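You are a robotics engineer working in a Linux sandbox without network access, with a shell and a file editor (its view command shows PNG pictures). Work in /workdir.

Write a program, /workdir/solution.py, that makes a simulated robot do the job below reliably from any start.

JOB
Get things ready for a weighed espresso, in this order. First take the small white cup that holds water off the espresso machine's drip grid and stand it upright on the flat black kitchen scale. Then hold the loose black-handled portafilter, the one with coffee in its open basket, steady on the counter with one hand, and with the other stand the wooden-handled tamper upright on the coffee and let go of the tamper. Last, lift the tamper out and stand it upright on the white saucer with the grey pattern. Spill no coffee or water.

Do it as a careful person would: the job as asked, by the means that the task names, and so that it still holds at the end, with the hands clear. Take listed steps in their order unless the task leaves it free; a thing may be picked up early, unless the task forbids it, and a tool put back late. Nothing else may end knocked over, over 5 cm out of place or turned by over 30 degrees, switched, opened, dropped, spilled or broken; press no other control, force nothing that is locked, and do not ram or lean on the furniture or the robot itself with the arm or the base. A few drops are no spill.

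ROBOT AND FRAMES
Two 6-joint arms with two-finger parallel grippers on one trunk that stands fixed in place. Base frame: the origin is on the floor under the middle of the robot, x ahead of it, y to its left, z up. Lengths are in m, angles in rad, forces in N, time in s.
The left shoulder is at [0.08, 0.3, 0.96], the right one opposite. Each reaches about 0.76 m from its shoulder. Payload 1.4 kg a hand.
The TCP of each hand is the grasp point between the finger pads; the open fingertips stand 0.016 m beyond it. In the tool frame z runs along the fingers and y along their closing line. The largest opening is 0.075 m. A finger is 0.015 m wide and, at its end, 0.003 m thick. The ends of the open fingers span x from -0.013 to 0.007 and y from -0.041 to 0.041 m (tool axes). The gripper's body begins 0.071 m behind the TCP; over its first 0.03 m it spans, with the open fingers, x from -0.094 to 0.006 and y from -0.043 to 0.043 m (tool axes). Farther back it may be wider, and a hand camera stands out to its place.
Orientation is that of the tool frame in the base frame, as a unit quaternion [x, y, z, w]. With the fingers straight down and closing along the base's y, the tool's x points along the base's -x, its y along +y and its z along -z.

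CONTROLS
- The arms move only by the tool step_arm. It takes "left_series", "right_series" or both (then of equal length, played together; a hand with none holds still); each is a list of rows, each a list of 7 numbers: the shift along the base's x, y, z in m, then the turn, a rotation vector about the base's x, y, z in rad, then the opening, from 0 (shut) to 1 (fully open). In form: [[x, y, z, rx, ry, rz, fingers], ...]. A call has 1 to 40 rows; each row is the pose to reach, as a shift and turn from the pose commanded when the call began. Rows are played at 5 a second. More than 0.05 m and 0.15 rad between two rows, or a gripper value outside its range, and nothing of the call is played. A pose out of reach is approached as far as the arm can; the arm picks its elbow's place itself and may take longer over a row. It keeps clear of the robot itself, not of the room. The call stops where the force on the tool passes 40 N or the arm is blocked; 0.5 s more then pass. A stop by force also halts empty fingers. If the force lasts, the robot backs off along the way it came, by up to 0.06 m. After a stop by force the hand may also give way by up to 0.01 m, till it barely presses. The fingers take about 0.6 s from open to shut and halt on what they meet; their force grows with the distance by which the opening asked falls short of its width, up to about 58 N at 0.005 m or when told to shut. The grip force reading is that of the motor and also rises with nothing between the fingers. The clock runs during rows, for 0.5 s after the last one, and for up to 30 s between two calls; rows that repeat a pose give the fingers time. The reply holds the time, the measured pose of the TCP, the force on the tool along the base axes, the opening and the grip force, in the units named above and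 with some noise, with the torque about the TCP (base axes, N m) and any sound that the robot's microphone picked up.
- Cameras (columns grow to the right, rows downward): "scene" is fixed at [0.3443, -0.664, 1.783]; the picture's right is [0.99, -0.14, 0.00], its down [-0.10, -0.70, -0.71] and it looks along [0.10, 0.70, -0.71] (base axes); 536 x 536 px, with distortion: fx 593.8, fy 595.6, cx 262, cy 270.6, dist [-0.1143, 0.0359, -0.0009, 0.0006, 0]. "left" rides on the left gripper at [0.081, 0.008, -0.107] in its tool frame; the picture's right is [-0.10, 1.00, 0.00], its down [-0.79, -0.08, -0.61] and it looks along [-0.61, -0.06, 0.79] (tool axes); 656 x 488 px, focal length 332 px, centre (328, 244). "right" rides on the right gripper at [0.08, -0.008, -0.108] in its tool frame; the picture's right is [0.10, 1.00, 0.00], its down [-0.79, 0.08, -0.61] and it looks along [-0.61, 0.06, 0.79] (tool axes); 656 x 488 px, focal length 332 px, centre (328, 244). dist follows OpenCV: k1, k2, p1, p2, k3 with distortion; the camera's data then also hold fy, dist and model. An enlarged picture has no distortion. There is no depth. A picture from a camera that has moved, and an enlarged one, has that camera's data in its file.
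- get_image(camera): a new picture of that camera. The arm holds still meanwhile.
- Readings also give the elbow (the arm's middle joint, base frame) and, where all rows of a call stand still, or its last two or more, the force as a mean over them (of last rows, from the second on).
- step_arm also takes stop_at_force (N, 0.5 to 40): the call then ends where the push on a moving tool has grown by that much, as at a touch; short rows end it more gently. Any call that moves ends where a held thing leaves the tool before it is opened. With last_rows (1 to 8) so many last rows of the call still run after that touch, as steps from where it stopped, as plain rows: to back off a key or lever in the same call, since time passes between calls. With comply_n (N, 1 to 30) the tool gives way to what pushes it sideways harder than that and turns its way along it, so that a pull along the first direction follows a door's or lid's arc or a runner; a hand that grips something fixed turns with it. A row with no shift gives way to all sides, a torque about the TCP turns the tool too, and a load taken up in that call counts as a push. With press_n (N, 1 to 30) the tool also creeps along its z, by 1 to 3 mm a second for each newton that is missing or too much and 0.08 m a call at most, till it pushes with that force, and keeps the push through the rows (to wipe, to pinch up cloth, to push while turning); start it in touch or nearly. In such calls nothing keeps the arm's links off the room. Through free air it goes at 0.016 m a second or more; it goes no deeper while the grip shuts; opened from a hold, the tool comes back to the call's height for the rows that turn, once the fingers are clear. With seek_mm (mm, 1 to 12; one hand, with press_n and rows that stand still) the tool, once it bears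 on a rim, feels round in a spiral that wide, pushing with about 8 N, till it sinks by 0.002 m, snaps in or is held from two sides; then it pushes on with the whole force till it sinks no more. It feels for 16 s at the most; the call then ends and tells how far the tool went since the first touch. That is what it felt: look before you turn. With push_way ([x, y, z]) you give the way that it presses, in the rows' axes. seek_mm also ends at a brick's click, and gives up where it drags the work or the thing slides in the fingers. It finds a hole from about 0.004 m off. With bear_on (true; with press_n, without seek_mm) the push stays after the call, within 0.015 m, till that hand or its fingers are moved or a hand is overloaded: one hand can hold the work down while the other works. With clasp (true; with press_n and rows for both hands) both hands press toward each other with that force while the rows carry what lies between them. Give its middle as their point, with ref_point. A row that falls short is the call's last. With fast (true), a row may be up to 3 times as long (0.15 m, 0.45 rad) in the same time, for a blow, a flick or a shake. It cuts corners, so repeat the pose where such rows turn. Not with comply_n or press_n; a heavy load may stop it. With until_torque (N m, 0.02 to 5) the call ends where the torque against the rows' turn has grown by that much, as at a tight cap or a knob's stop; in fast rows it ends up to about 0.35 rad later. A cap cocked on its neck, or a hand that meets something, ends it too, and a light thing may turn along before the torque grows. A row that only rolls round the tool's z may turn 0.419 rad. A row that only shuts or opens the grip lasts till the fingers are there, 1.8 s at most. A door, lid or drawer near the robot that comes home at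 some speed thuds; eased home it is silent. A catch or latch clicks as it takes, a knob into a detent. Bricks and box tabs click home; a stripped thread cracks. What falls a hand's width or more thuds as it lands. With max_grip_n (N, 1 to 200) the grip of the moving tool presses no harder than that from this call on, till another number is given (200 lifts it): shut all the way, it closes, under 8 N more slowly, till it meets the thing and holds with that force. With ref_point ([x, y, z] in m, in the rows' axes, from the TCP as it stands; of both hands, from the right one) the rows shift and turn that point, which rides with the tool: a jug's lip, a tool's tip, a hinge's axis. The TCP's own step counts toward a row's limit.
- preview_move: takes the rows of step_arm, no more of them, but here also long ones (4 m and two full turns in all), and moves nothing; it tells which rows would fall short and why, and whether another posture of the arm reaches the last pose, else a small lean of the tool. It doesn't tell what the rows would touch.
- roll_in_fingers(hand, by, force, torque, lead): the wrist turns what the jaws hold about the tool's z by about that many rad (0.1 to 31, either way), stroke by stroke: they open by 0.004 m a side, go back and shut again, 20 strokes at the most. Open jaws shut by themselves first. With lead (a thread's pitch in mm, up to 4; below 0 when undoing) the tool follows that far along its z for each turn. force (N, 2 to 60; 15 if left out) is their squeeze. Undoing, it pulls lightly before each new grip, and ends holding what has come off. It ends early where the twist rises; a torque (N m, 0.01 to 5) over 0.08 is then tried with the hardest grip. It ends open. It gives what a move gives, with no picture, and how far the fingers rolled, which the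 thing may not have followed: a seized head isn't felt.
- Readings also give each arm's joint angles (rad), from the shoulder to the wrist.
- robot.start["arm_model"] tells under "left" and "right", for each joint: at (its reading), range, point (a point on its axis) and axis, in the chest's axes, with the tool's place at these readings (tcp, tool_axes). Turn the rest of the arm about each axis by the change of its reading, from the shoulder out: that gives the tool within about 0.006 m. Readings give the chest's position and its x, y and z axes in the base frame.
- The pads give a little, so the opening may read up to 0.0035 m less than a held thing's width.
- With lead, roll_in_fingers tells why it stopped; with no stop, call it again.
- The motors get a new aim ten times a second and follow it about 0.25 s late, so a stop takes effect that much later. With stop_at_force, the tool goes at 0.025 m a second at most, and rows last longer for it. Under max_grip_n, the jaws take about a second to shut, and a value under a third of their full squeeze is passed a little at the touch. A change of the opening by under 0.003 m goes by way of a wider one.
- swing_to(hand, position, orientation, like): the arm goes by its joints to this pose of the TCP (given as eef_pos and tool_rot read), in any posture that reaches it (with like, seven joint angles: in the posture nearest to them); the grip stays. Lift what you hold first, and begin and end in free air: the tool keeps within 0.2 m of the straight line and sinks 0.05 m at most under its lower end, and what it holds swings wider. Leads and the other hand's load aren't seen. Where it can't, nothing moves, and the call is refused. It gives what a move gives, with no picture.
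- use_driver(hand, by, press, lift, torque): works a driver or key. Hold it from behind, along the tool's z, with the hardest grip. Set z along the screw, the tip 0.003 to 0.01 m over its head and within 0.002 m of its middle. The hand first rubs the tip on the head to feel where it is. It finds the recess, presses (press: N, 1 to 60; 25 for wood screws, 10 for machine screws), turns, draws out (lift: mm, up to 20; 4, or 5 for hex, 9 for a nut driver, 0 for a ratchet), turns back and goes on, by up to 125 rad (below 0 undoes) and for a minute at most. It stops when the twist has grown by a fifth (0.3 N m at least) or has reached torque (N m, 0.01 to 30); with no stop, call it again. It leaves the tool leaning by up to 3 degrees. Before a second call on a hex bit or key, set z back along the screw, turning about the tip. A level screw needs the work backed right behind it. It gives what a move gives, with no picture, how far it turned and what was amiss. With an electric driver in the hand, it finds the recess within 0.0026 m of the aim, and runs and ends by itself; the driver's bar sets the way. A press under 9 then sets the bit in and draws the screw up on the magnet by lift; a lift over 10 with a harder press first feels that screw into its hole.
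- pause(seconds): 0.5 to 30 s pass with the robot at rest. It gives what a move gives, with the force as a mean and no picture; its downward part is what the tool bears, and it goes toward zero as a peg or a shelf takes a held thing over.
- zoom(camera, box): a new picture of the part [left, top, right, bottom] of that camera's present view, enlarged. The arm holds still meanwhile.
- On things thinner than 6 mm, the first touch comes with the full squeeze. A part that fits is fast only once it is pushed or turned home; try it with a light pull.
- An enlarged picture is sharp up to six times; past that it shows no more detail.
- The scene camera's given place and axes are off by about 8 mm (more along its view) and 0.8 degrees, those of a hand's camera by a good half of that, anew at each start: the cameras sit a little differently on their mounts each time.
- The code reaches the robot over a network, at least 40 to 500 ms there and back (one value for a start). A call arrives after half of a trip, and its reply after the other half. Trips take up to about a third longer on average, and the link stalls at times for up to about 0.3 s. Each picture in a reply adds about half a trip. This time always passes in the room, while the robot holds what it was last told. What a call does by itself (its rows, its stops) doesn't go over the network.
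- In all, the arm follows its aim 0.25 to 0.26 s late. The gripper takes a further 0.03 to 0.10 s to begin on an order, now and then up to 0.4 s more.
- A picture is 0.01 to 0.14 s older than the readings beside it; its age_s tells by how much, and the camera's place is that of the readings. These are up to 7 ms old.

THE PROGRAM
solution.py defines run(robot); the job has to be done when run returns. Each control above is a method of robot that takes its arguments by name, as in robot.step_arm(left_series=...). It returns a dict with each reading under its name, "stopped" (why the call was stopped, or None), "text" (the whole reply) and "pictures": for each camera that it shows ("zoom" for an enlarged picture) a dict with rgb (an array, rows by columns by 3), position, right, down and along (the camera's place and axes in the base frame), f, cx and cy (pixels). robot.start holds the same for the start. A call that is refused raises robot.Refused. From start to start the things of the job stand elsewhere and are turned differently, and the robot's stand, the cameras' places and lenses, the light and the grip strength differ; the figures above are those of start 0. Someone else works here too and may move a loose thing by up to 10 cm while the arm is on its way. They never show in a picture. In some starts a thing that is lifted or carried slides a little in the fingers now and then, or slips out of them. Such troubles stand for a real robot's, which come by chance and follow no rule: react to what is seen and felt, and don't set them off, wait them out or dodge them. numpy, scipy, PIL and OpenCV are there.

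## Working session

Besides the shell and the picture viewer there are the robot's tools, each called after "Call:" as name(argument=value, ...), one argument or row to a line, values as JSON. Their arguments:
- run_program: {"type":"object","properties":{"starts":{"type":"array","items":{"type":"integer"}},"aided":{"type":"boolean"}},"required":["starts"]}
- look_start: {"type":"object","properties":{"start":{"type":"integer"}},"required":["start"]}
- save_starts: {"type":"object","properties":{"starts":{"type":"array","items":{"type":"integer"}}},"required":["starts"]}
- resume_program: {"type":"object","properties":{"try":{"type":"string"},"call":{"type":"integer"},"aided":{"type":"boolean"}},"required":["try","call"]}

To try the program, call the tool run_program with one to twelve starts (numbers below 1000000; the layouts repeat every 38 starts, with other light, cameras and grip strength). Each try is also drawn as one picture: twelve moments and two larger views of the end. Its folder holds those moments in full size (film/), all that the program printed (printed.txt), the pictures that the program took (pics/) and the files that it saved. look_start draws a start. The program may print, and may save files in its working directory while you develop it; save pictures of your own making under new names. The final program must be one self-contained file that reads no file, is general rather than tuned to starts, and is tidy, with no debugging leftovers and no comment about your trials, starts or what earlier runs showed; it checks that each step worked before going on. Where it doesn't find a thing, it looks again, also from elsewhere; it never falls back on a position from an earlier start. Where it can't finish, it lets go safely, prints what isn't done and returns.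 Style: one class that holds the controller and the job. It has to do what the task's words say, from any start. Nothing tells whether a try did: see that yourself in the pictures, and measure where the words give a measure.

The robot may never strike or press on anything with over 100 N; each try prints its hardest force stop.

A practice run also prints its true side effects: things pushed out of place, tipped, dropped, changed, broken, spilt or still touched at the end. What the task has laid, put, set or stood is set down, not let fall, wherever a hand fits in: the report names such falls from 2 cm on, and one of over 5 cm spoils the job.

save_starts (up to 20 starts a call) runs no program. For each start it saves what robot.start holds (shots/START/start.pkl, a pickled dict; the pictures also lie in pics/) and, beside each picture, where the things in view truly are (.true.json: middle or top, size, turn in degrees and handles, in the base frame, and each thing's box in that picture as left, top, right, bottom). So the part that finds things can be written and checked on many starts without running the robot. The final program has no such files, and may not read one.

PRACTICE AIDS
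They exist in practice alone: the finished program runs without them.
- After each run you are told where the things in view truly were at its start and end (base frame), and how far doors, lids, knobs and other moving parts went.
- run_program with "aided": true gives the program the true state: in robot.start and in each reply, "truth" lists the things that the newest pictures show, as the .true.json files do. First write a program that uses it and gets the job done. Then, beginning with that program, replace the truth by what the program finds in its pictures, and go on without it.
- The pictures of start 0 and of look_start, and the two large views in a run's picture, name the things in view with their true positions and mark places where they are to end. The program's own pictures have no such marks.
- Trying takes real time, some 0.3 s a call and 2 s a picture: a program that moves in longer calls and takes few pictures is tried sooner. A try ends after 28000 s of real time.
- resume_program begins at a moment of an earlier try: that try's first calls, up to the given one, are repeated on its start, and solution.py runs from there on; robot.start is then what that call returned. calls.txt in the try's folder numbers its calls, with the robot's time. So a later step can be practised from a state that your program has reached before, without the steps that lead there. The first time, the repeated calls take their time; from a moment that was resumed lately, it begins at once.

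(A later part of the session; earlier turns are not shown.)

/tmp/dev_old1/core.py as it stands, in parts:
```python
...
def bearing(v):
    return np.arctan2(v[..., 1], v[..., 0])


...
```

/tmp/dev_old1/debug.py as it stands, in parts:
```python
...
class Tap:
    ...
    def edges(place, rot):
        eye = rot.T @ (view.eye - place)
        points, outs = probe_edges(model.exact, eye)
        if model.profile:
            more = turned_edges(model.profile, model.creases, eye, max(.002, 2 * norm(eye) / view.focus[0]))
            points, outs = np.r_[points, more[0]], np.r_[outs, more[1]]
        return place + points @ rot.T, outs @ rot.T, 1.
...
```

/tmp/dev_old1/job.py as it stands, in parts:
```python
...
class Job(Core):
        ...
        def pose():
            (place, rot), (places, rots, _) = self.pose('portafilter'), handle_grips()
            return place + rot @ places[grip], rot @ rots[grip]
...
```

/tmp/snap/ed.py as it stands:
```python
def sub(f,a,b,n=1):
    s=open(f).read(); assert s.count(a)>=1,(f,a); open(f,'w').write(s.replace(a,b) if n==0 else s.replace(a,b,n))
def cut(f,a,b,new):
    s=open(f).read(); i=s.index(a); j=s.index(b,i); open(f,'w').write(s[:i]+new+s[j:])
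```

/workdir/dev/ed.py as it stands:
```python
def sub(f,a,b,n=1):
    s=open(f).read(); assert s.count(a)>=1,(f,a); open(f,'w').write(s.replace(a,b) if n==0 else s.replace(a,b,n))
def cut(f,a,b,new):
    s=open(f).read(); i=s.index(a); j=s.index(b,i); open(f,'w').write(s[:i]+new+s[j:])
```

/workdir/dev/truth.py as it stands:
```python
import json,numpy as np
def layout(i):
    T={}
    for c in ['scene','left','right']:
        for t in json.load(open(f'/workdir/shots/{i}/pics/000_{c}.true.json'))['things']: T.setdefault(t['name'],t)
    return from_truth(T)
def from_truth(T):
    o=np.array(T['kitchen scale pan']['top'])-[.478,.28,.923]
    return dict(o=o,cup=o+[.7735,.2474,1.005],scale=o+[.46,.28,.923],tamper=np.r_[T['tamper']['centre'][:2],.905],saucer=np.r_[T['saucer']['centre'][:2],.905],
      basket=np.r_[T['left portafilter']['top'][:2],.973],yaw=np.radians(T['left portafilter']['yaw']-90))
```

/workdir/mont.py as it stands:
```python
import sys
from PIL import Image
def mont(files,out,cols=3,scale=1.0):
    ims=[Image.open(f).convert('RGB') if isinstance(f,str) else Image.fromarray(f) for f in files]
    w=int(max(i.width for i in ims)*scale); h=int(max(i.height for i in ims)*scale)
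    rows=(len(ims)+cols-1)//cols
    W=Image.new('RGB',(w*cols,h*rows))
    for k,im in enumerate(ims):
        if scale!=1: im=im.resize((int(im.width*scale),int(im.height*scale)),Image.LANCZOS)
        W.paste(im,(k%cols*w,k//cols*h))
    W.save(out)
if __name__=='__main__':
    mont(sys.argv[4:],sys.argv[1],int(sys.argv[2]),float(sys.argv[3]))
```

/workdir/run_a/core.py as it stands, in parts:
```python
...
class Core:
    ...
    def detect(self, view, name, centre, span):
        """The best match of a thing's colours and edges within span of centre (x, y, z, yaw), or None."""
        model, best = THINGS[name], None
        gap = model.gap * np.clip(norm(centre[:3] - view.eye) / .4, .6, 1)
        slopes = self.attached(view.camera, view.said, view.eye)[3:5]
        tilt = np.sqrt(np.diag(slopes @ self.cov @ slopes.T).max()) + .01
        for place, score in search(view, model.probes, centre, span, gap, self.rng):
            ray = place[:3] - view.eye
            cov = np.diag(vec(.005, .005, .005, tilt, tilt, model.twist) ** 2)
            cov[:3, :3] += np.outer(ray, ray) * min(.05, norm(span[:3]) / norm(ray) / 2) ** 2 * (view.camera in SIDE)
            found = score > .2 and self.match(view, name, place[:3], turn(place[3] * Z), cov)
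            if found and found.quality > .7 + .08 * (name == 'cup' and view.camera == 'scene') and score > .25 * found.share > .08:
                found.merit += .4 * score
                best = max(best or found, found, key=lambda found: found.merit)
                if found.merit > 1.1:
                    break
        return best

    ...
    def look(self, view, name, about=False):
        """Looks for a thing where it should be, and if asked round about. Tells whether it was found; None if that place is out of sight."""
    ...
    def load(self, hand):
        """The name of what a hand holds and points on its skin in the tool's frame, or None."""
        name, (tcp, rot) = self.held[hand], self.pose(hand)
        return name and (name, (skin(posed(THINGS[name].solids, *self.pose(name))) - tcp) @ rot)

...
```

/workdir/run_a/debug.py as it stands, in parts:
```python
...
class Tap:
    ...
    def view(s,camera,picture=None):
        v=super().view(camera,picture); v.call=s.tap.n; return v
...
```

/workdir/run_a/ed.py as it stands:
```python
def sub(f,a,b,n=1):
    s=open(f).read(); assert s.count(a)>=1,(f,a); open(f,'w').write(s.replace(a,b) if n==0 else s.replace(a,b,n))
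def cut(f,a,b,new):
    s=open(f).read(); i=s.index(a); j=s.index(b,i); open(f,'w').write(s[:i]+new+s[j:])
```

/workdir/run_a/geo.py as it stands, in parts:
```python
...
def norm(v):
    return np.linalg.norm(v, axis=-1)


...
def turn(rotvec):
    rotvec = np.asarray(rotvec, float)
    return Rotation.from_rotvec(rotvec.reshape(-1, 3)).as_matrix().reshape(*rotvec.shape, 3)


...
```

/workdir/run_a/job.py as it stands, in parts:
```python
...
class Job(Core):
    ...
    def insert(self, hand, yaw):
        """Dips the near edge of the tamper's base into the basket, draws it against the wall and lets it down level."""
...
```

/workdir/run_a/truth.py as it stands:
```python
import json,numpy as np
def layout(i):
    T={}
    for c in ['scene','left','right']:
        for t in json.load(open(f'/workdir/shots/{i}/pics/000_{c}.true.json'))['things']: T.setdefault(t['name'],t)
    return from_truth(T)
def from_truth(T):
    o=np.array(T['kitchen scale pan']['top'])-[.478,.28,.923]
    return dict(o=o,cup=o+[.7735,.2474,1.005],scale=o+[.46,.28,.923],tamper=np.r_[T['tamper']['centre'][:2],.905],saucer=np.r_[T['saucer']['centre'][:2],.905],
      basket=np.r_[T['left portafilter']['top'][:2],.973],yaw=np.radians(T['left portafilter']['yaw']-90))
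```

Call:
run_program(
  starts=[81,143,96,120,126,133,153,169,188,161,163,165],
  aided=true,
)

```text
start 81: the program ran to its end; ended at 35 s after 16 calls; force stops 0; side effects: none; picture: runs/030_start81/film.png
truly, at the start (base frame, m): espresso cup middle [0.772, 0.137, 1.032], turned -98.0 degrees; kitchen scale pan top [0.478, 0.18, 0.923], turned -90.0 degrees; portafilter middle [0.447, -0.102, 0.938], turned -92.0 degrees; tamper middle [0.346, 0.039, 0.948], turned 71.0 degrees; left portafilter top [0.518, -0.105, 0.955], turned -92.0 degrees; saucer middle [0.528, -0.325, 0.913], turned 20.0 degrees; kitchen scale tare button middle [0.374, 0.125, 0.924], slid to -0.0 (shut 0.0, open 0.002); kitchen scale middle [0.46, 0.18, 0.914], turned -90.0 degrees; steel milk jug middle [0.598, -0.53, 0.96], turned -95.0 degrees; dosing cup middle [0.6, -0.68, 0.935], turned -90.0 degrees
truly, at the end (base frame, m): espresso cup middle [0.772, 0.137, 1.032], turned -98.0 degrees; kitchen scale pan top [0.478, 0.18, 0.923], turned -90.0 degrees; portafilter middle [0.447, -0.102, 0.938], turned -92.0 degrees; tamper middle [0.346, 0.039, 0.948], turned 71.0 degrees; left portafilter top [0.518, -0.105, 0.955], turned -92.0 degrees; saucer middle [0.528, -0.325, 0.913], turned 20.0 degrees; kitchen scale tare button middle [0.374, 0.125, 0.924], slid to -0.0 (shut 0.0, open 0.002); kitchen scale middle [0.46, 0.18, 0.914], turned -90.0 degrees
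truly, parts that move: kitchen scale tare button slides from 0 (shut) to 2 (open) mm: -0 at the start, -0 to -0 on the way, -0 at the end

start 143: the program ran to its end; ended at 41 s after 16 calls; force stops 0; side effects: none; picture: runs/030_start143/film.png
truly, at the start (base frame, m): espresso cup middle [0.772, -0.063, 1.032], turned -98.0 degrees; kitchen scale pan top [0.478, -0.02, 0.923], turned -90.0 degrees; portafilter middle [0.454, -0.323, 0.938], turned 74.0 degrees; tamper middle [0.413, -0.198, 0.948], turned -129.0 degrees; left portafilter top [0.386, -0.303, 0.955], turned 74.0 degrees; saucer middle [0.454, -0.474, 0.913], turned 93.0 degrees; tea towel middle [0.425, 0.561, 0.908], its own corners [[0.339, 0.449, 0.906], [0.346, 0.448, 0.908], [0.344, 0.457, 0.909], [0.342, 0.458, 0.911]], 26% lying open; top barista drawers barista drawer middle [0.55, 0.38, 0.779], slid to 0.0 (shut 0.0, open 0.475); kitchen scale middle [0.46, -0.02, 0.914], turned -90.0 degrees; steel milk jug middle [0.598, -0.73, 0.96], turned -95.0 degrees
truly, at the end (base frame, m): espresso cup middle [0.772, -0.063, 1.032], turned -98.0 degrees; kitchen scale pan top [0.478, -0.02, 0.923], turned -90.0 degrees; portafilter middle [0.454, -0.323, 0.938], turned 74.0 degrees; tamper middle [0.413, -0.198, 0.948], turned -129.0 degrees; left portafilter top [0.386, -0.303, 0.955], turned 74.0 degrees; saucer middle [0.454, -0.474, 0.913], turned 93.0 degrees; kitchen scale tare button middle [0.374, -0.075, 0.924], slid to -0.0 (shut 0.0, open 0.002); kitchen scale middle [0.46, -0.02, 0.914], turned -90.0 degrees; dry rag middle [0.668, -0.169, 0.917], its own corners [[0.611, -0.11, 0.908], [0.607, -0.12, 0.914], [0.591, -0.131, 0.915], [0.612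, -0.111, 0.924]], 29% lying open; portafilter middle [0.714, -0.218, 1.123], turned -100.0 degrees; tea towel middle [0.425, 0.561, 0.908], its own corners [[0.339, 0.449, 0.906], [0.346, 0.448, 0.908], [0.344, 0.457, 0.909], [0.342, 0.458, 0.911]], 26% lying open
truly, parts that move: top barista drawers barista drawer slides from 0 (shut) to 475 (open) mm: 0 at the start, 0 to 0 on the way, 0 at the end; kitchen scale tare button slides from 0 (shut) to 2 (open) mm: -0 at the start, -0 to -0 on the way, -0 at the end

start 96: the program ran to its end; ended at 41 s after 16 calls; force stops 0; side effects: none; picture: runs/030_start96/film.png
truly, at the start (base frame, m): espresso cup middle [0.772, 0.137, 1.032], turned -98.0 degrees; kitchen scale pan top [0.478, 0.18, 0.923], turned -90.0 degrees; portafilter middle [0.465, -0.11, 0.938], turned -90.0 degrees; tamper middle [0.483, 0.007, 0.948], turned -169.0 degrees; left portafilter top [0.536, -0.11, 0.955], turned -90.0 degrees; saucer middle [0.365, -0.24, 0.913], turned 89.0 degrees; kitchen scale tare button middle [0.374, 0.125, 0.924], slid to -0.0 (shut 0.0, open 0.002); kitchen scale middle [0.46, 0.18, 0.914], turned -90.0 degrees; steel milk jug middle [0.598, -0.53, 0.96], turned -95.0 degrees; dosing cup middle [0.6, -0.68, 0.935], turned -90.0 degrees; top barista drawers barista drawer middle [0.55, 0.58, 0.779], slid to 0.0 (shut 0.0, open 0.475)
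truly, at the end (base frame, m): espresso cup middle [0.772, 0.137, 1.032], turned -98.0 degrees; kitchen scale pan top [0.478, 0.18, 0.923], turned -90.0 degrees; portafilter middle [0.465, -0.11, 0.938], turned -90.0 degrees; tamper middle [0.483, 0.007, 0.948], turned -169.0 degrees; left portafilter top [0.536, -0.11, 0.955], turned -90.0 degrees; saucer middle [0.365, -0.24, 0.913], turned 89.0 degrees; kitchen scale tare button middle [0.374, 0.125, 0.924], slid to -0.0 (shut 0.0, open 0.002); kitchen scale middle [0.46, 0.18, 0.914], turned -90.0 degrees
truly, parts that move: kitchen scale tare button slides from 0 (shut) to 2 (open) mm: -0 at the start, -0 to -0 on the way, -0 at the end; top barista drawers barista drawer slides from 0 (shut) to 475 (open) mm: 0 at the start, 0 to 0 on the way, 0 at the end

start 120: the program ran to its end; ended at 40 s after 16 calls; force stops 0; side effects: none; picture: runs/030_start120/film.png
truly, at the start (base frame, m): espresso cup middle [0.772, 0.137, 1.032], turned -98.0 degrees; kitchen scale pan top [0.478, 0.18, 0.923], turned -90.0 degrees; portafilter middle [0.489, -0.114, 0.938], turned 92.0 degrees; tamper middle [0.539, -0.013, 0.948], turned -14.0 degrees; left portafilter top [0.418, -0.116, 0.955], turned 92.0 degrees; saucer middle [0.508, -0.272, 0.913], turned -76.0 degrees; kitchen scale tare button middle [0.374, 0.125, 0.924], slid to -0.0 (shut 0.0, open 0.002); kitchen scale middle [0.46, 0.18, 0.914], turned -90.0 degrees; steel milk jug middle [0.598, -0.53, 0.96], turned -95.0 degrees; dosing cup middle [0.6, -0.68, 0.935], turned -90.0 degrees; top barista drawers barista drawer middle [0.55, 0.58, 0.779], slid to 0.0 (shut 0.0, open 0.475)
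truly, at the end (base frame, m): espresso cup middle [0.772, 0.137, 1.032], turned -98.0 degrees; kitchen scale pan top [0.478, 0.18, 0.923], turned -90.0 degrees; portafilter middle [0.489, -0.114, 0.938], turned 92.0 degrees; tamper middle [0.539, -0.013, 0.948], turned -14.0 degrees; left portafilter top [0.418, -0.116, 0.955], turned 92.0 degrees; saucer middle [0.508, -0.272, 0.913], turned -76.0 degrees; kitchen scale tare button middle [0.374, 0.125, 0.924], slid to -0.0 (shut 0.0, open 0.002); kitchen scale middle [0.46, 0.18, 0.914], turned -90.0 degrees
truly, parts that move: kitchen scale tare button slides from 0 (shut) to 2 (open) mm: -0 at the start, -0 to -0 on the way, -0 at the end; top barista drawers barista drawer slides from 0 (shut) to 475 (open) mm: 0 at the start, 0 to 0 on the way, 0 at the end

start 126: the program ran to its end; ended at 55 s after 16 calls; force stops 0; side effects: none; picture: runs/030_start126/film.png
truly, at the start (base frame, m): espresso cup middle [0.772, -0.063, 1.032], turned -98.0 degrees; kitchen scale pan top [0.478, -0.02, 0.923], turned -90.0 degrees; portafilter middle [0.523, -0.335, 0.938], turned 0.0 degrees; tamper middle [0.504, -0.157, 0.948], turned -8.0 degrees; left portafilter top [0.523, -0.264, 0.955], turned 0.0 degrees; saucer middle [0.384, -0.507, 0.913], turned 125.0 degrees; tea towel middle [0.425, 0.561, 0.908], its own corners [[0.339, 0.449, 0.906], [0.346, 0.448, 0.908], [0.344, 0.457, 0.909], [0.342, 0.458, 0.911]], 26% lying open; top barista drawers barista drawer middle [0.55, 0.38, 0.779], slid to 0.0 (shut 0.0, open 0.475); kitchen scale middle [0.46, -0.02, 0.914], turned -90.0 degrees; kitchen scale tare button middle [0.374, -0.075, 0.924], slid to -0.0 (shut 0.0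, open 0.002)
truly, at the end (base frame, m): espresso cup middle [0.772, -0.063, 1.032], turned -98.0 degrees; kitchen scale pan top [0.478, -0.02, 0.923], turned -90.0 degrees; portafilter middle [0.523, -0.335, 0.938], turned 0.0 degrees; tamper middle [0.504, -0.157, 0.948], turned -8.0 degrees; left portafilter top [0.523, -0.264, 0.955], turned 0.0 degrees; saucer middle [0.384, -0.507, 0.913], turned 125.0 degrees; kitchen scale tare button middle [0.374, -0.075, 0.924], slid to -0.0 (shut 0.0, open 0.002); kitchen scale middle [0.46, -0.02, 0.914], turned -90.0 degrees; dry rag middle [0.668, -0.169, 0.917], its own corners [[0.611, -0.11, 0.908], [0.607, -0.12, 0.914], [0.591, -0.131, 0.915], [0.612, -0.111, 0.924]], 29% lying open; portafilter middle [0.714, -0.218, 1.123], turned -100.0 degrees; tea towel middle [0.425, 0.561, 0.908], its own corners [[0.339, 0.449, 0.906], [0.346, 0.448, 0.908], [0.344, 0.457, 0.909], [0.342, 0.458, 0.911]], 26% lying open
truly, parts that move: top barista drawers barista drawer slides from 0 (shut) to 475 (open) mm: 0 at the start, 0 to 0 on the way, 0 at the end; kitchen scale tare button slides from 0 (shut) to 2 (open) mm: -0 at the start, -0 to -0 on the way, -0 at the end

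start 133: the program ran to its end; ended at 41 s after 16 calls; force stops 0; side effects: none; picture: runs/030_start133/film.png
truly, at the start (base frame, m): espresso cup middle [0.772, 0.337, 1.032], turned -98.0 degrees; kitchen scale pan top [0.478, 0.38, 0.923], turned -90.0 degrees; portafilter middle [0.574, 0.11, 0.938], turned 84.0 degrees; tamper middle [0.354, 0.12, 0.948], turned -127.0 degrees; left portafilter top [0.503, 0.117, 0.955], turned 84.0 degrees; saucer middle [0.409, -0.05, 0.913], turned 173.0 degrees; kitchen scale tare button middle [0.374, 0.325, 0.924], slid to -0.0 (shut 0.0, open 0.002); kitchen scale middle [0.46, 0.38, 0.914], turned -90.0 degrees; dry rag middle [0.668, 0.231, 0.917], its own corners [[0.611, 0.29, 0.908], [0.607, 0.28, 0.914], [0.591, 0.269, 0.915], [0.612, 0.289, 0.924]], 29% lying open; steel milk jug middle [0.598, -0.33, 0.96], turned -95.0 degrees; portafilter middle [0.714, 0.182, 1.123], turned -100.0 degrees
truly, at the end (base frame, m): espresso cup middle [0.772, 0.337, 1.032], turned -98.0 degrees; kitchen scale pan top [0.478, 0.38, 0.923], turned -90.0 degrees; portafilter middle [0.574, 0.11, 0.938], turned 84.0 degrees; tamper middle [0.354, 0.12, 0.948], turned -127.0 degrees; left portafilter top [0.503, 0.117, 0.955], turned 84.0 degrees; saucer middle [0.409, -0.05, 0.913], turned 173.0 degrees; kitchen scale tare button middle [0.374, 0.325, 0.924], slid to -0.0 (shut 0.0, open 0.002); kitchen scale middle [0.46, 0.38, 0.914], turned -90.0 degrees; steel milk jug middle [0.598, -0.33, 0.96], turned -95.0 degrees; dry rag middle [0.668, 0.231, 0.917], its own corners [[0.611, 0.29, 0.908], [0.607, 0.28, 0.914], [0.591, 0.269, 0.915], [0.612, 0.289, 0.924]], 29% lying open; portafilter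 middle [0.714, 0.182, 1.123], turned -100.0 degrees
truly, parts that move: kitchen scale tare button slides from 0 (shut) to 2 (open) mm: -0 at the start, -0 to -0 on the way, -0 at the end

start 153: the program ran to its end; ended at 39 s after 16 calls; force stops 0; side effects: none; picture: runs/030_start153/film.png
truly, at the start (base frame, m): espresso cup middle [0.772, -0.063, 1.032], turned -98.0 degrees; kitchen scale pan top [0.478, -0.02, 0.923], turned -90.0 degrees; portafilter middle [0.41, -0.3, 0.938], turned -90.0 degrees; tamper middle [0.492, -0.176, 0.948], turned -92.0 degrees; left portafilter top [0.481, -0.3, 0.955], turned -90.0 degrees; saucer middle [0.432, -0.456, 0.913], turned -101.0 degrees; tea towel middle [0.425, 0.561, 0.908], its own corners [[0.339, 0.449, 0.906], [0.346, 0.448, 0.908], [0.344, 0.457, 0.909], [0.342, 0.458, 0.911]], 26% lying open; top barista drawers barista drawer middle [0.55, 0.38, 0.779], slid to 0.0 (shut 0.0, open 0.475); kitchen scale middle [0.46, -0.02, 0.914], turned -90.0 degrees; kitchen scale tare button middle [0.374, -0.075, 0.924], slid to -0.0 (shut 0.0, open 0.002)
truly, at the end (base frame, m): espresso cup middle [0.772, -0.063, 1.032], turned -98.0 degrees; kitchen scale pan top [0.478, -0.02, 0.923], turned -90.0 degrees; portafilter middle [0.41, -0.3, 0.938], turned -90.0 degrees; tamper middle [0.492, -0.176, 0.948], turned -92.0 degrees; left portafilter top [0.481, -0.3, 0.955], turned -90.0 degrees; saucer middle [0.432, -0.456, 0.913], turned -101.0 degrees; kitchen scale tare button middle [0.374, -0.075, 0.924], slid to -0.0 (shut 0.0, open 0.002); kitchen scale middle [0.46, -0.02, 0.914], turned -90.0 degrees; dry rag middle [0.668, -0.169, 0.917], its own corners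 [[0.611, -0.11, 0.908], [0.607, -0.12, 0.914], [0.591, -0.131, 0.915], [0.612, -0.111, 0.924]], 29% lying open; portafilter middle [0.714, -0.218, 1.123], turned -100.0 degrees
truly, parts that move: top barista drawers barista drawer slides from 0 (shut) to 475 (open) mm: 0 at the start, 0 to 0 on the way, 0 at the end; kitchen scale tare button slides from 0 (shut) to 2 (open) mm: -0 at the start, -0 to -0 on the way, -0 at the end

start 169: the program ran to its end; ended at 41 s after 16 calls; force stops 0; side effects: none; picture: runs/030_start169/film.png
truly, at the start (base frame, m): espresso cup middle [0.772, -0.363, 1.032], turned -98.0 degrees; kitchen scale pan top [0.478, -0.32, 0.923], turned -90.0 degrees; portafilter middle [0.44, -0.676, 0.938], turned 86.0 degrees; tamper middle [0.339, -0.506, 0.948], turned 97.0 degrees; left portafilter top [0.369, -0.671, 0.955], turned 86.0 degrees; saucer middle [0.443, -0.865, 0.913], turned 79.0 degrees; tea towel middle [0.425, 0.261, 0.908], its own corners [[0.339, 0.149, 0.906], [0.346, 0.148, 0.908], [0.344, 0.157, 0.909], [0.342, 0.158, 0.911]], 26% lying open; kitchen scale tare button middle [0.374, -0.375, 0.924], slid to -0.0 (shut 0.0, open 0.002); kitchen scale middle [0.46, -0.32, 0.914], turned -90.0 degrees; top barista drawers barista drawer middle [0.55, 0.08, 0.779], slid to 0.0 (shut 0.0, open 0.475); wooden tray middle [0.7, 0.23, 0.925], turned 0.0 degrees; dry rag middle [0.668, -0.469, 0.917], its own corners [[0.611, -0.41, 0.908], [0.607, -0.42, 0.914], [0.591, -0.431, 0.915], [0.612, -0.411, 0.924]], 29% lying open
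truly, at the end (base frame, m): espresso cup middle [0.772, -0.363, 1.032], turned -98.0 degrees; kitchen scale pan top [0.478, -0.32, 0.923], turned -90.0 degrees; portafilter middle [0.44, -0.676, 0.938], turned 86.0 degrees; tamper middle [0.339, -0.506, 0.948], turned 97.0 degrees; left portafilter top [0.369, -0.671, 0.955], turned 86.0 degrees; saucer middle [0.443, -0.865, 0.913], turned 79.0 degrees; tea towel middle [0.425, 0.261, 0.908], its own corners [[0.339, 0.149, 0.906], [0.346, 0.148, 0.908], [0.344, 0.157, 0.909], [0.342, 0.158, 0.911]], 26% lying open; kitchen scale tare button middle [0.374, -0.375, 0.924], slid to -0.0 (shut 0.0, open 0.002); kitchen scale middle [0.46, -0.32, 0.914], turned -90.0 degrees
truly, parts that move: kitchen scale tare button slides from 0 (shut) to 2 (open) mm: -0 at the start, -0 to -0 on the way, -0 at the end; top barista drawers barista drawer slides from 0 (shut) to 475 (open) mm: 0 at the start, 0 to 0 on the way, 0 at the end

start 188: the program ran to its end; ended at 35 s after 16 calls; force stops 0; side effects: none; picture: runs/030_start188/film.png
truly, at the start (base frame, m): espresso cup middle [0.772, -0.163, 1.032], turned -98.0 degrees; kitchen scale pan top [0.478, -0.12, 0.923], turned -90.0 degrees; portafilter middle [0.55, -0.398, 0.938], turned 80.0 degrees; tamper middle [0.37, -0.283, 0.948], turned -19.0 degrees; left portafilter top [0.48, -0.386, 0.955], turned 80.0 degrees; saucer middle [0.525, -0.556, 0.913], turned -110.0 degrees; tea towel middle [0.425, 0.461, 0.908], its own corners [[0.339, 0.349, 0.906], [0.346, 0.348, 0.908], [0.344, 0.357, 0.909], [0.342, 0.358, 0.911]], 26% lying open; kitchen scale tare button middle [0.374, -0.175, 0.924], slid to -0.0 (shut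 0.0, open 0.002); top barista drawers barista drawer middle [0.55, 0.28, 0.779], slid to 0.0 (shut 0.0, open 0.475); kitchen scale middle [0.46, -0.12, 0.914], turned -90.0 degrees; wooden tray middle [0.7, 0.43, 0.925], turned 0.0 degrees
truly, at the end (base frame, m): espresso cup middle [0.772, -0.163, 1.032], turned -98.0 degrees; kitchen scale pan top [0.478, -0.12, 0.923], turned -90.0 degrees; portafilter middle [0.55, -0.398, 0.938], turned 80.0 degrees; tamper middle [0.37, -0.283, 0.948], turned -19.0 degrees; left portafilter top [0.48, -0.386, 0.955], turned 80.0 degrees; saucer middle [0.525, -0.556, 0.913], turned -110.0 degrees; kitchen scale tare button middle [0.374, -0.175, 0.924], slid to -0.0 (shut 0.0, open 0.002); kitchen scale middle [0.46, -0.12, 0.914], turned -90.0 degrees; tea towel middle [0.425, 0.461, 0.908], its own corners [[0.339, 0.349, 0.906], [0.346, 0.348, 0.908], [0.344, 0.357, 0.909], [0.342, 0.358, 0.911]], 26% lying open; dry rag middle [0.668, -0.269, 0.917], its own corners [[0.611, -0.21, 0.908], [0.607, -0.22, 0.914], [0.591, -0.231, 0.915], [0.612, -0.211, 0.924]], 29% lying open
truly, parts that move: kitchen scale tare button slides from 0 (shut) to 2 (open) mm: -0 at the start, -0 to -0 on the way, -0 at the end; top barista drawers barista drawer slides from 0 (shut) to 475 (open) mm: 0 at the start, 0 to 0 on the way, 0 at the end

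start 161: the program ran to its end; ended at 46 s after 16 calls; force stops 0; side effects: none; picture: runs/030_start161/film.png
truly, at the start (base frame, m): espresso cup middle [0.772, 0.337, 1.032], turned -98.0 degrees; kitchen scale pan top [0.478, 0.38, 0.923], turned -90.0 degrees; portafilter middle [0.41, 0.1, 0.938], turned -90.0 degrees; tamper middle [0.379, 0.192, 0.948], turned 174.0 degrees; left portafilter top [0.481, 0.1, 0.955], turned -90.0 degrees; saucer middle [0.532, -0.091, 0.913], turned 140.0 degrees; kitchen scale tare button middle [0.374, 0.325, 0.924], slid to -0.0 (shut 0.0, open 0.002); kitchen scale middle [0.46, 0.38, 0.914], turned -90.0 degrees; dosing cup middle [0.6, -0.48, 0.935], turned -90.0 degrees; paper cup middle [0.37, -0.82, 0.961], turned -90.0 degrees; dry rag middle [0.668, 0.231, 0.917], its own corners [[0.611, 0.29, 0.908], [0.607, 0.28, 0.914], [0.591, 0.269, 0.915], [0.612, 0.289, 0.924]], 29% lying open; steel milk jug middle [0.598, -0.33, 0.96], turned -95.0 degrees; grinder brush middle [0.585, -0.64, 0.914], turned -87.0 degrees; portafilter middle [0.714, 0.182, 1.123], turned -100.0 degrees
truly, at the end (base frame, m): espresso cup middle [0.772, 0.337, 1.032], turned -98.0 degrees; kitchen scale pan top [0.478, 0.38, 0.923], turned -90.0 degrees; portafilter middle [0.41, 0.1, 0.938], turned -90.0 degrees; tamper middle [0.379, 0.192, 0.948], turned 174.0 degrees; left portafilter top [0.481, 0.1, 0.955], turned -90.0 degrees; saucer middle [0.532, -0.091, 0.913], turned 140.0 degrees; kitchen scale tare button middle [0.374, 0.325, 0.924], slid to -0.0 (shut 0.0, open 0.002); kitchen scale middle [0.46, 0.38, 0.914], turned -90.0 degrees; steel milk jug middle [0.598, -0.33, 0.96], turned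 -95.0 degrees; dry rag middle [0.668, 0.231, 0.917], its own corners [[0.611, 0.29, 0.908], [0.607, 0.28, 0.914], [0.591, 0.269, 0.915], [0.612, 0.289, 0.924]], 29% lying open; portafilter middle [0.714, 0.182, 1.123], turned -100.0 degrees
truly, parts that move: kitchen scale tare button slides from 0 (shut) to 2 (open) mm: -0 at the start, -0 to -0 on the way, -0 at the end

start 163: the program ran to its end; ended at 33 s after 16 calls; force stops 0; side effects: none; picture: runs/030_start163/film.png
truly, at the start (base frame, m): espresso cup middle [0.772, 0.137, 1.032], turned -98.0 degrees; kitchen scale pan top [0.478, 0.18, 0.923], turned -90.0 degrees; portafilter middle [0.41, -0.1, 0.938], turned -90.0 degrees; tamper middle [0.425, 0.025, 0.948], turned -132.0 degrees; left portafilter top [0.481, -0.1, 0.955], turned -90.0 degrees; saucer middle [0.557, -0.284, 0.913], turned 31.0 degrees; kitchen scale tare button middle [0.374, 0.125, 0.924], slid to -0.0 (shut 0.0, open 0.002); kitchen scale middle [0.46, 0.18, 0.914], turned -90.0 degrees; steel milk jug middle [0.598, -0.53, 0.96], turned -95.0 degrees; dosing cup middle [0.6, -0.68, 0.935], turned -90.0 degrees; top barista drawers barista drawer middle [0.55, 0.58, 0.779], slid to 0.0 (shut 0.0, open 0.475)
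truly, at the end (base frame, m): espresso cup middle [0.772, 0.137, 1.032], turned -98.0 degrees; kitchen scale pan top [0.478, 0.18, 0.923], turned -90.0 degrees; portafilter middle [0.41, -0.1, 0.938], turned -90.0 degrees; tamper middle [0.425, 0.025, 0.948], turned -132.0 degrees; left portafilter top [0.481, -0.1, 0.955], turned -90.0 degrees; saucer middle [0.557, -0.284, 0.913], turned 31.0 degrees; kitchen scale tare button middle [0.374, 0.125, 0.924], slid to -0.0 (shut 0.0, open 0.002); kitchen scale middle [0.46, 0.18, 0.914], turned -90.0 degrees
truly, parts that move: kitchen scale tare button slides from 0 (shut) to 2 (open) mm: -0 at the start, -0 to -0 on the way, -0 at the end; top barista drawers barista drawer slides from 0 (shut) to 475 (open) mm: 0 at the start, 0 to 0 on the way, 0 at the end

start 165: the program ran to its end; ended at 36 s after 16 calls; force stops 0; side effects: none; picture: runs/030_start165/film.png
truly, at the start (base frame, m): espresso cup middle [0.772, 0.337, 1.032], turned -98.0 degrees; kitchen scale pan top [0.478, 0.38, 0.923], turned -90.0 degrees; portafilter middle [0.41, 0.1, 0.938], turned -90.0 degrees; tamper middle [0.381, 0.243, 0.948], turned 70.0 degrees; left portafilter top [0.481, 0.1, 0.955], turned -90.0 degrees; saucer middle [0.528, -0.08, 0.913], turned 145.0 degrees; kitchen scale tare button middle [0.374, 0.325, 0.924], slid to -0.0 (shut 0.0, open 0.002); kitchen scale middle [0.46, 0.38, 0.914], turned -90.0 degrees; paper cup middle [0.37, -0.82, 0.961], turned -90.0 degrees; dosing cup middle [0.6, -0.48, 0.935], turned -90.0 degrees; grinder brush middle [0.585, -0.64, 0.914], turned -87.0 degrees; steel milk jug middle [0.598, -0.33, 0.96], turned -95.0 degrees
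truly, at the end (base frame, m): espresso cup middle [0.772, 0.337, 1.032], turned -98.0 degrees; kitchen scale pan top [0.478, 0.38, 0.923], turned -90.0 degrees; portafilter middle [0.41, 0.1, 0.938], turned -90.0 degrees; tamper middle [0.381, 0.243, 0.948], turned 70.0 degrees; left portafilter top [0.481, 0.1, 0.955], turned -90.0 degrees; saucer middle [0.528, -0.08, 0.913], turned 145.0 degrees; kitchen scale tare button middle [0.374, 0.325, 0.924], slid to -0.0 (shut 0.0, open 0.002); kitchen scale middle [0.46, 0.38, 0.914], turned -90.0 degrees; steel milk jug middle [0.598, -0.33, 0.96], turned -95.0 degrees; dry rag middle [0.668, 0.231, 0.917], its own corners [[0.611, 0.29, 0.908], [0.607, 0.28, 0.914], [0.591, 0.269, 0.915], [0.612, 0.289, 0.924]], 29% lying open; portafilter middle [0.714, 0.182, 1.123], turned -100.0 degrees
truly, parts that move: kitchen scale tare button slides from 0 (shut) to 2 (open) mm: -0 at the start, -0 to -0 on the way, -0 at the end
```

```bash
cd /workdir/runs; cat > /tmp/v1.py <<'EOF'
import sys,pickle; sys.path.insert(0,'/workdir/dev'); sys.path.insert(0,'/workdir')
from mont import mont
ims=[]
for n in (143,96,169,161):
    r=pickle.load(open(f'030_start{n}/look.pkl','rb'))
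    z=r[0][1]['zoom']; print(z['rgb'].shape,{k:v for k,v in z.items() if k!='rgb'})
    ims+=[z['rgb'],r[1][1]['left']['rgb'],r[2][1]['right']['rgb']]
mont(ims,'/tmp/mm.png',3,.6)
EOF
python /tmp/v1.py
```

```text
(536, 536, 3) {'position': array([0.3154, 0.5916, 1.6246]), 'right': array([-0.9764, -0.2159,  0.    ]), 'down': array([-0.118 ,  0.5335, -0.8375]), 'along': array([ 0.1808, -0.8178, -0.5464]), 'f': 1015.0, 'cx': 587.9, 'cy': 87.4, 'age_s': 0.105}
(536, 536, 3) {'position': array([0.5507, 0.451 , 1.8037]), 'right': array([-0.9957,  0.0924,  0.    ]), 'down': array([ 0.0781,  0.8423, -0.5334]), 'along': array([-0.0493, -0.5311, -0.8459]), 'f': 806.8, 'cx': 512.3, 'cy': 53.6, 'age_s': 0.021}
(536, 536, 3) {'position': array([ 1.1515, -0.6586,  1.8995]), 'right': array([0.2235, 0.9747, 0.    ]), 'down': array([ 0.7485, -0.1716, -0.6405]), 'along': array([-0.6243,  0.1431, -0.768 ]), 'f': 807.4, 'cx': 68.0, 'cy': 87.2, 'age_s': 0.034}
(536, 536, 3) {'position': array([0.9955, 0.7864, 2.008 ]), 'right': array([-0.7454,  0.6667,  0.    ]), 'down': array([ 0.5047,  0.5643, -0.6533]), 'along': array([-0.4355, -0.4869, -0.7571]), 'f': 1114.0, 'cx': 374.4, 'cy': 41.3, 'age_s': 0.039}
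```

View /tmp/mm.png

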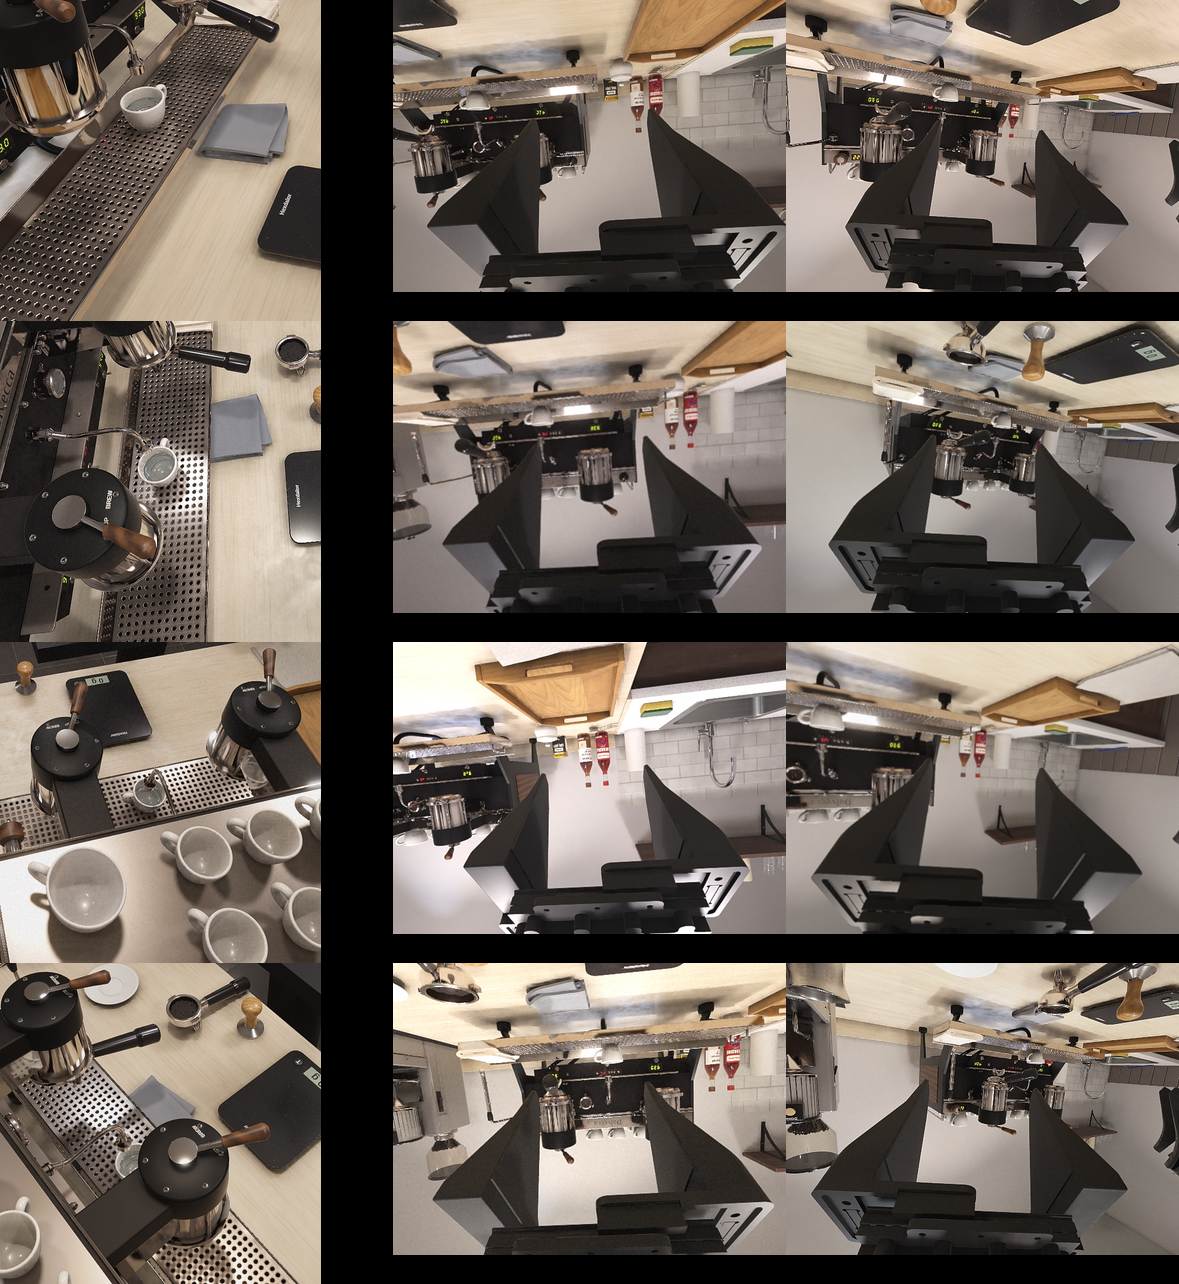

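```bash
cd /workdir/runs; cat > /tmp/cupd.py <<'EOF'
import sys,pickle,glob; sys.path.insert(0,'/workdir/dev')
from debug import *
from job import *
from truth import layout
for d in sys.argv[1:]:
    n=int(d.split('start')[1]); R=pickle.load(open(d+'/look.pkl','rb')); W=layout(n%38); print('==',n,n%38)
    for k,(st,pics) in enumerate(R):
        b=Job.__new__(Job); b.__dict__.update(st); b.log=lambda *a:None
        for c,p in pics.items():
            if c=='scene' and k: continue
            v=b.view('scene' if c=='zoom' else c,p); m=THINGS['cup']; x,y,dx,dy=m.haunt
            centre=vec(x,y,m.height)+b.pose('machine')[0]; t=time.time()
            f=b.detect(v,'cup',np.r_[centre,0],vec(dx,dy,.02*(v.camera in SIDE),m.swing))
            sh=b.edges(v,'cup')(W['cup'],turn(-98*DEG*Z))[2]
            print('  %d%-5s vis%.2f'%(k,c,sh), '%s m%.2f q%.2f v%.2f'%('ok ' if norm((f.place-W['cup'])*(.4,1,1))<.025 else 'BAD',f.merit,f.quality,f.share)+' %s'%np.round((f.place-W['cup'])*1e3) if f else '-',end=' |' if c!='right' else '\n')
EOF
export OMP_NUM_THREADS=1; python /tmp/cupd.py 030_start{81,143,96,120,126,133} > /tmp/a.txt & python /tmp/cupd.py 030_start{153,169,188,161,163,165} > /tmp/b.txt; wait; cat /tmp/a.txt /tmp/b.txt | sed 's/\. / /g; s/\.\]/]/g; s/0\././g; s/  */ /g'
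```

```text
== 81 5
 0scene vis.85 - | 0left vis.83 ok m.94 q.75 v.91 [-7 8 2] | 0right vis.93 ok m.99 q.71 v.85 [-9 7 7]
 0zoom vis.87 - | 1left vis1.00 ok m1.05 q.77 v1.00 [-9 10 3] | 1right vis1.00 ok m1.02 q.73 v1.00 [-20 -6 4]
 2left vis1.00 ok m.95 q.73 v1.00 [-4 6 -0] | 2right vis1.00 ok m1.12 q.85 v1.00 [-27 -5 6]
== 143 29
 0scene vis1.00 BAD m.89 q.79 v1.00 [-7 18 18] | 0left vis.00 - | 0right vis.00 -
 0zoom vis1.00 ok m1.04 q.84 v1.00 [-6 16 16] | 1left vis1.00 ok m.99 q.71 v1.00 [-20 14 4] | 1right vis1.00 ok m1.00 q.72 v1.00 [-21 -9 7]
 2left vis1.00 ok m1.04 q.78 v1.00 [-25 12 8] | 2right vis1.00 ok m1.05 q.78 v1.00 [11 6 2]
== 96 20
 0scene vis1.00 - | 0left vis.50 - | 0right vis.00 -
 0zoom vis1.00 - | 1left vis1.00 ok m.97 q.74 v1.00 [-29 5 11] | 1right vis1.00 BAD m.98 q.72 v1.00 [-24 -17 17]
 2left vis1.00 ok m.92 q.70 v1.00 [-20 -1 11] | 2right vis1.00 ok m1.16 q.88 v1.00 [-31 -18 12]
== 120 6
 0scene vis1.00 ok m1.12 q.80 v1.00 [-1 -2 4] | 0left vis.42 - | 0right vis.87 BAD m1.03 q.77 v.50 [ 90 78 -23]
 0zoom vis1.00 ok m1.16 q.84 v1.00 [-4 -6 7] | 1left vis1.00 ok m.87 q.72 v1.00 [-25 11 6] | 1right vis1.00 ok m1.03 q.74 v1.00 [-18 -15 6]
 2left vis1.00 ok m1.00 q.77 v1.00 [-29 7 8] | 2right vis1.00 ok m1.10 q.82 v1.00 [-17 -12 10]
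== 126 12
 0scene vis.55 - | 0left vis.60 BAD m1.13 q.85 v.44 [ 85 -72 -16] | 0right vis.00 -
 0zoom vis.49 - | 1left vis1.00 ok m1.00 q.82 v1.00 [-21 17 12] | 1right vis1.00 ok m.95 q.71 v1.00 [ -6 -10 10]
 2left vis1.00 ok m1.18 q.90 v1.00 [-24 13 19] | 2right vis1.00 ok m1.04 q.75 v1.00 [14 4 5]
== 133 19
 0scene vis.45 ok m1.08 q.84 v.49 [ 3 16 -1] | 0left vis1.00 ok m.98 q.72 v1.00 [-7 5 3] | 0right vis.94 -
 0zoom vis.50 ok m1.20 q.93 v.45 [ 2 15 -2] | 1left vis1.00 - | 1right vis.24 BAD m.70 q.75 v1.00 [ -79 -295 47]
 2left vis1.00 ok m.95 q.71 v1.00 [-5 -0 2] | 2right vis1.00 ok m1.00 q.71 v1.00 [-15 -6 11]
== 153 1
 0scene vis.69 ok m1.04 q.82 v.56 [ 6 -0 -4] | 0left vis.38 - | 0right vis.00 -
 0zoom vis.67 ok m1.09 q.87 v.55 [ 3 10 7] | 1left vis1.00 - | 1right vis1.00 -
 2left vis1.00 BAD m1.01 q.80 v.85 [ 32 43 -15] | 2right vis1.00 ok m.92 q.71 v1.00 [-33 -1 11]
== 169 17
 0scene vis.00 - | 0left vis.52 - | 0right vis1.00 ok m1.01 q.71 v1.00 [-14 9 6]
 0zoom vis.00 - | 1left vis.23 - | 1right vis1.00 ok m.83 q.72 v1.00 [-24 5 8]
 2left vis1.00 BAD m.92 q.83 v.75 [ 11 -324 -29] | 2right vis1.00 ok m.97 q.80 v1.00 [-30 11 11]
== 188 36
 0scene vis.79 ok m1.01 q.81 v.74 [-6 7 9] | 0left vis1.00 ok m1.04 q.72 v.86 [ 10 17 -10] | 0right vis1.00 ok m1.03 q.71 v1.00 [-4 -6 1]
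 0zoom vis.79 ok m1.15 q.91 v.74 [-6 5 7] | 1left vis1.00 BAD m1.00 q.76 v1.00 [-3 36 6] | 1right vis1.00 ok m1.01 q.76 v1.00 [12 0 -1]
 2left vis1.00 BAD m1.18 q.93 v1.00 [ 0 28 -1] | 2right vis1.00 ok m.95 q.74 v1.00 [-22 -6 2]
== 161 9
 0scene vis.44 - | 0left vis1.00 ok m.99 q.74 v1.00 [-2 -3 5] | 0right vis.67 -
 0zoom vis.44 - | 1left vis1.00 ok m.91 q.74 v1.00 [-16 -2 8] | 1right vis.00 BAD m.86 q.71 v.87 [ 35 -315 6]
 2left vis1.00 ok m.93 q.71 v1.00 [-3 -4 6] | 2right vis1.00 BAD m.92 q.86 v.64 [-18 -46 -36]
== 163 11
 0scene vis.60 ok m1.08 q.82 v.47 [ 2 -1 1] | 0left vis1.00 ok m1.11 q.80 v1.00 [-16 4 9] | 0right vis.91 BAD m1.03 q.79 v.57 [ 82 64 -19]
 0zoom vis.58 ok m1.09 q.84 v.49 [ 3 -3 -2] | 1left vis1.00 ok m1.01 q.77 v1.00 [-27 3 12] | 1right vis1.00 ok m1.01 q.71 v1.00 [-17 -13 11]
 2left vis1.00 ok m.94 q.72 v1.00 [-36 -1 10] | 2right vis1.00 ok m1.15 q.87 v1.00 [-23 -13 12]
== 165 13
 0scene vis1.00 - | 0left vis1.00 ok m.97 q.73 v1.00 [-15 -1 6] | 0right vis.74 BAD m.89 q.70 v.74 [ 43 10 -23]
 0zoom vis1.00 - | 1left vis1.00 - | 1right vis.03 -
 2left vis1.00 ok m.88 q.73 v1.00 [ 1 -1 2] | 2right vis1.00 -
```

```bash
cd /workdir/runs; python - <<'EOF'
import re
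s=open('/tmp/cupd.py').read()
s=s.replace("' %s'%np.round((f.place-W['cup'])*1e3)","' %s y%d'%(np.round((f.place-W['cup'])*1e3),bearing(f.rot[:,0])/DEG)")
s=s.replace("if c=='scene' and k: continue","if c=='zoom' or c=='scene' and k: continue")
s=s.replace("for d in sys.argv[1:]:","THINGS['cup'].haunt=(-.01,.2,.045,.26)\nfor d in sys.argv[1:]:")
s=s.replace("<.025","<.04").replace("'  %d%-5s vis%.2f'%(k,c,sh)","'%d%s'%(k,c[0])").replace("c!='right'","c!='right' or k<2")
open('/tmp/cupd.py','w').write(s)
EOF
cd /workdir/dev; python - <<'EOF'
from ed import *
sub('core.py',"found.quality > .7 + .08 * (name == 'cup' and view.camera == 'scene') and","found.quality > .7 - .05 * (name == 'cup') and")
EOF
cd ../runs; export OMP_NUM_THREADS=1; python /tmp/cupd.py 030_start{81,143,96,120,126,133} > /tmp/a.txt & python /tmp/cupd.py 030_start{153,169,188,161,163,165} > /tmp/b.txt; wait; cat /tmp/a.txt /tmp/b.txt | sed 's/\. / /g; s/\.\]/]/g; s/0\././g; s/  */ /g; s/ v1.00//g'
```

```text
== 81 5
0s - |0l ok m.93 q.74 v.91 [-14 10 4] y-95 |0r ok m.99 q.73 v.89 [-12 5 7] y-14 |1l ok m1.06 q.77 [-4 9 3] y-97 |1r ok m1.01 q.73 [ 9 16 -2] y-3 |2l ok m1.05 q.78 [-8 7 1] y-102 |2r ok m1.10 q.83 [-24 -2 5] y-2
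== 143 29
0s ok m1.04 q.75 [0 7 8] y-100 |0l - |0r - |1l ok m1.05 q.78 [-22 14 4] y-97 |1r ok m1.07 q.80 [-17 -7 7] y-23 |2l ok m1.10 q.86 [-21 10 8] y-145 |2r ok m1.06 q.82 [10 5 2] y-8
== 96 20
0s - |0l - |0r - |1l ok m.97 q.73 [-15 0 7] y-91 |1r - |2l ok m.93 q.70 [-20 -1 11] y-95 |2r ok m1.12 q.84 [-32 -19 12] y-2
== 120 6
0s ok m1.11 q.79 [-1 -1 3] y-100 |0l - |0r ok m.93 q.72 v.76 [-2 -1 4] y0 |1l ok m1.01 q.76 [-8 6 2] y-93 |1r ok m1.01 q.72 [-19 -16 6] y-10 |2l ok m.88 q.75 [-29 6 8] y-62 |2r ok m1.10 q.82 [-17 -12 10] y2
== 126 12
0s ok m.98 q.74 v.54 [-20 -30 -4] y-44 |0l ok m1.00 q.72 v.60 [ 19 -26 -2] y-73 |0r - |1l ok m1.02 q.76 [-24 19 13] y-152 |1r ok m.96 q.70 [36 9 3] y-83 |2l ok m1.17 q.89 [-25 14 19] y-95 |2r ok m1.03 q.73 [ 1 -0 7] y-12
== 133 19
0s ok m1.00 q.76 v.56 [ 1 10 2] y108 |0l ok m1.01 q.74 [-3 6 2] y-85 |0r ok m.90 q.65 v.79 [-2 -1 4] y20 |1l ok m.87 q.68 [15 6 -1] y-93 |1r - |2l ok m.94 q.74 [-7 -0 2] y-30 |2r ok m.99 q.70 [-5 4 10] y14
== 153 1
0s ok m1.07 q.85 v.52 [ 2 10 8] y-29 |0l - |0r - |1l BAD m.85 q.66 v.98 [-48 175 -6] y54 |1r ok m.93 q.68 [20 16 3] y-87 |2l BAD m.95 q.74 v.85 [ 11 53 -13] y-55 |2r ok m1.01 q.75 [17 16 3] y-82
== 169 17
0s - |0l - |0r ok m1.02 q.71 [-14 10 6] y-100 |1l BAD m.85 q.74 v.63 [82 26 -1] y32 |1r ok m.88 q.85 v.85 [53 1 -9] y-39 |2l ok m.83 q.72 [54 26 7] y-68 |2r ok m.96 q.70 [-9 7 8] y-92
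== 188 36
0s ok m1.02 q.84 v.74 [-5 3 6] y-83 |0l ok m1.07 q.77 v.77 [12 24 -9] y-85 |0r ok m1.00 q.70 [ 9 -3 -3] y-86 |1l ok m1.05 q.82 [-3 36 6] y-71 |1r ok m1.00 q.75 [13 1 -1] y-79 |2l ok m1.15 q.91 [-8 35 0] y-97 |2r ok m.94 q.73 [-5 -4 -2] y-46
== 161 9
0s BAD m.95 q.71 v.81 [ -7 -100 8] y60 |0l ok m.99 q.73 [-3 -3 5] y-100 |0r - |1l - |1r - |2l ok m.94 q.72 [-2 -4 6] y-97 |2r BAD m.98 q.95 v.52 [ 48 34 -48] y82
== 163 11
0s ok m1.06 q.81 v.46 [ 4 -5 -4] y-35 |0l ok m1.11 q.80 [-14 4 8] y-95 |0r ok m.92 q.70 v.79 [-3 -7 5] y-99 |1l ok m.99 q.75 [-21 2 12] y-104 |1r ok m.96 q.67 [-21 -16 11] y5 |2l ok m.97 q.78 [ 7 -10 3] y-105 |2r ok m1.10 q.82 [-23 -13 12] y5
== 165 13
0s BAD m1.02 q.79 v.46 [ 1 101 1] y-23 |0l ok m.96 q.72 [-14 0 5] y-101 |0r ok m.90 q.67 v.83 [ 21 -19 -15] y89 |1l ok m.89 q.70 [-21 3 6] y-80 |1r - |2l ok m.91 q.71 [-8 -2 4] y-98 |2r -
```

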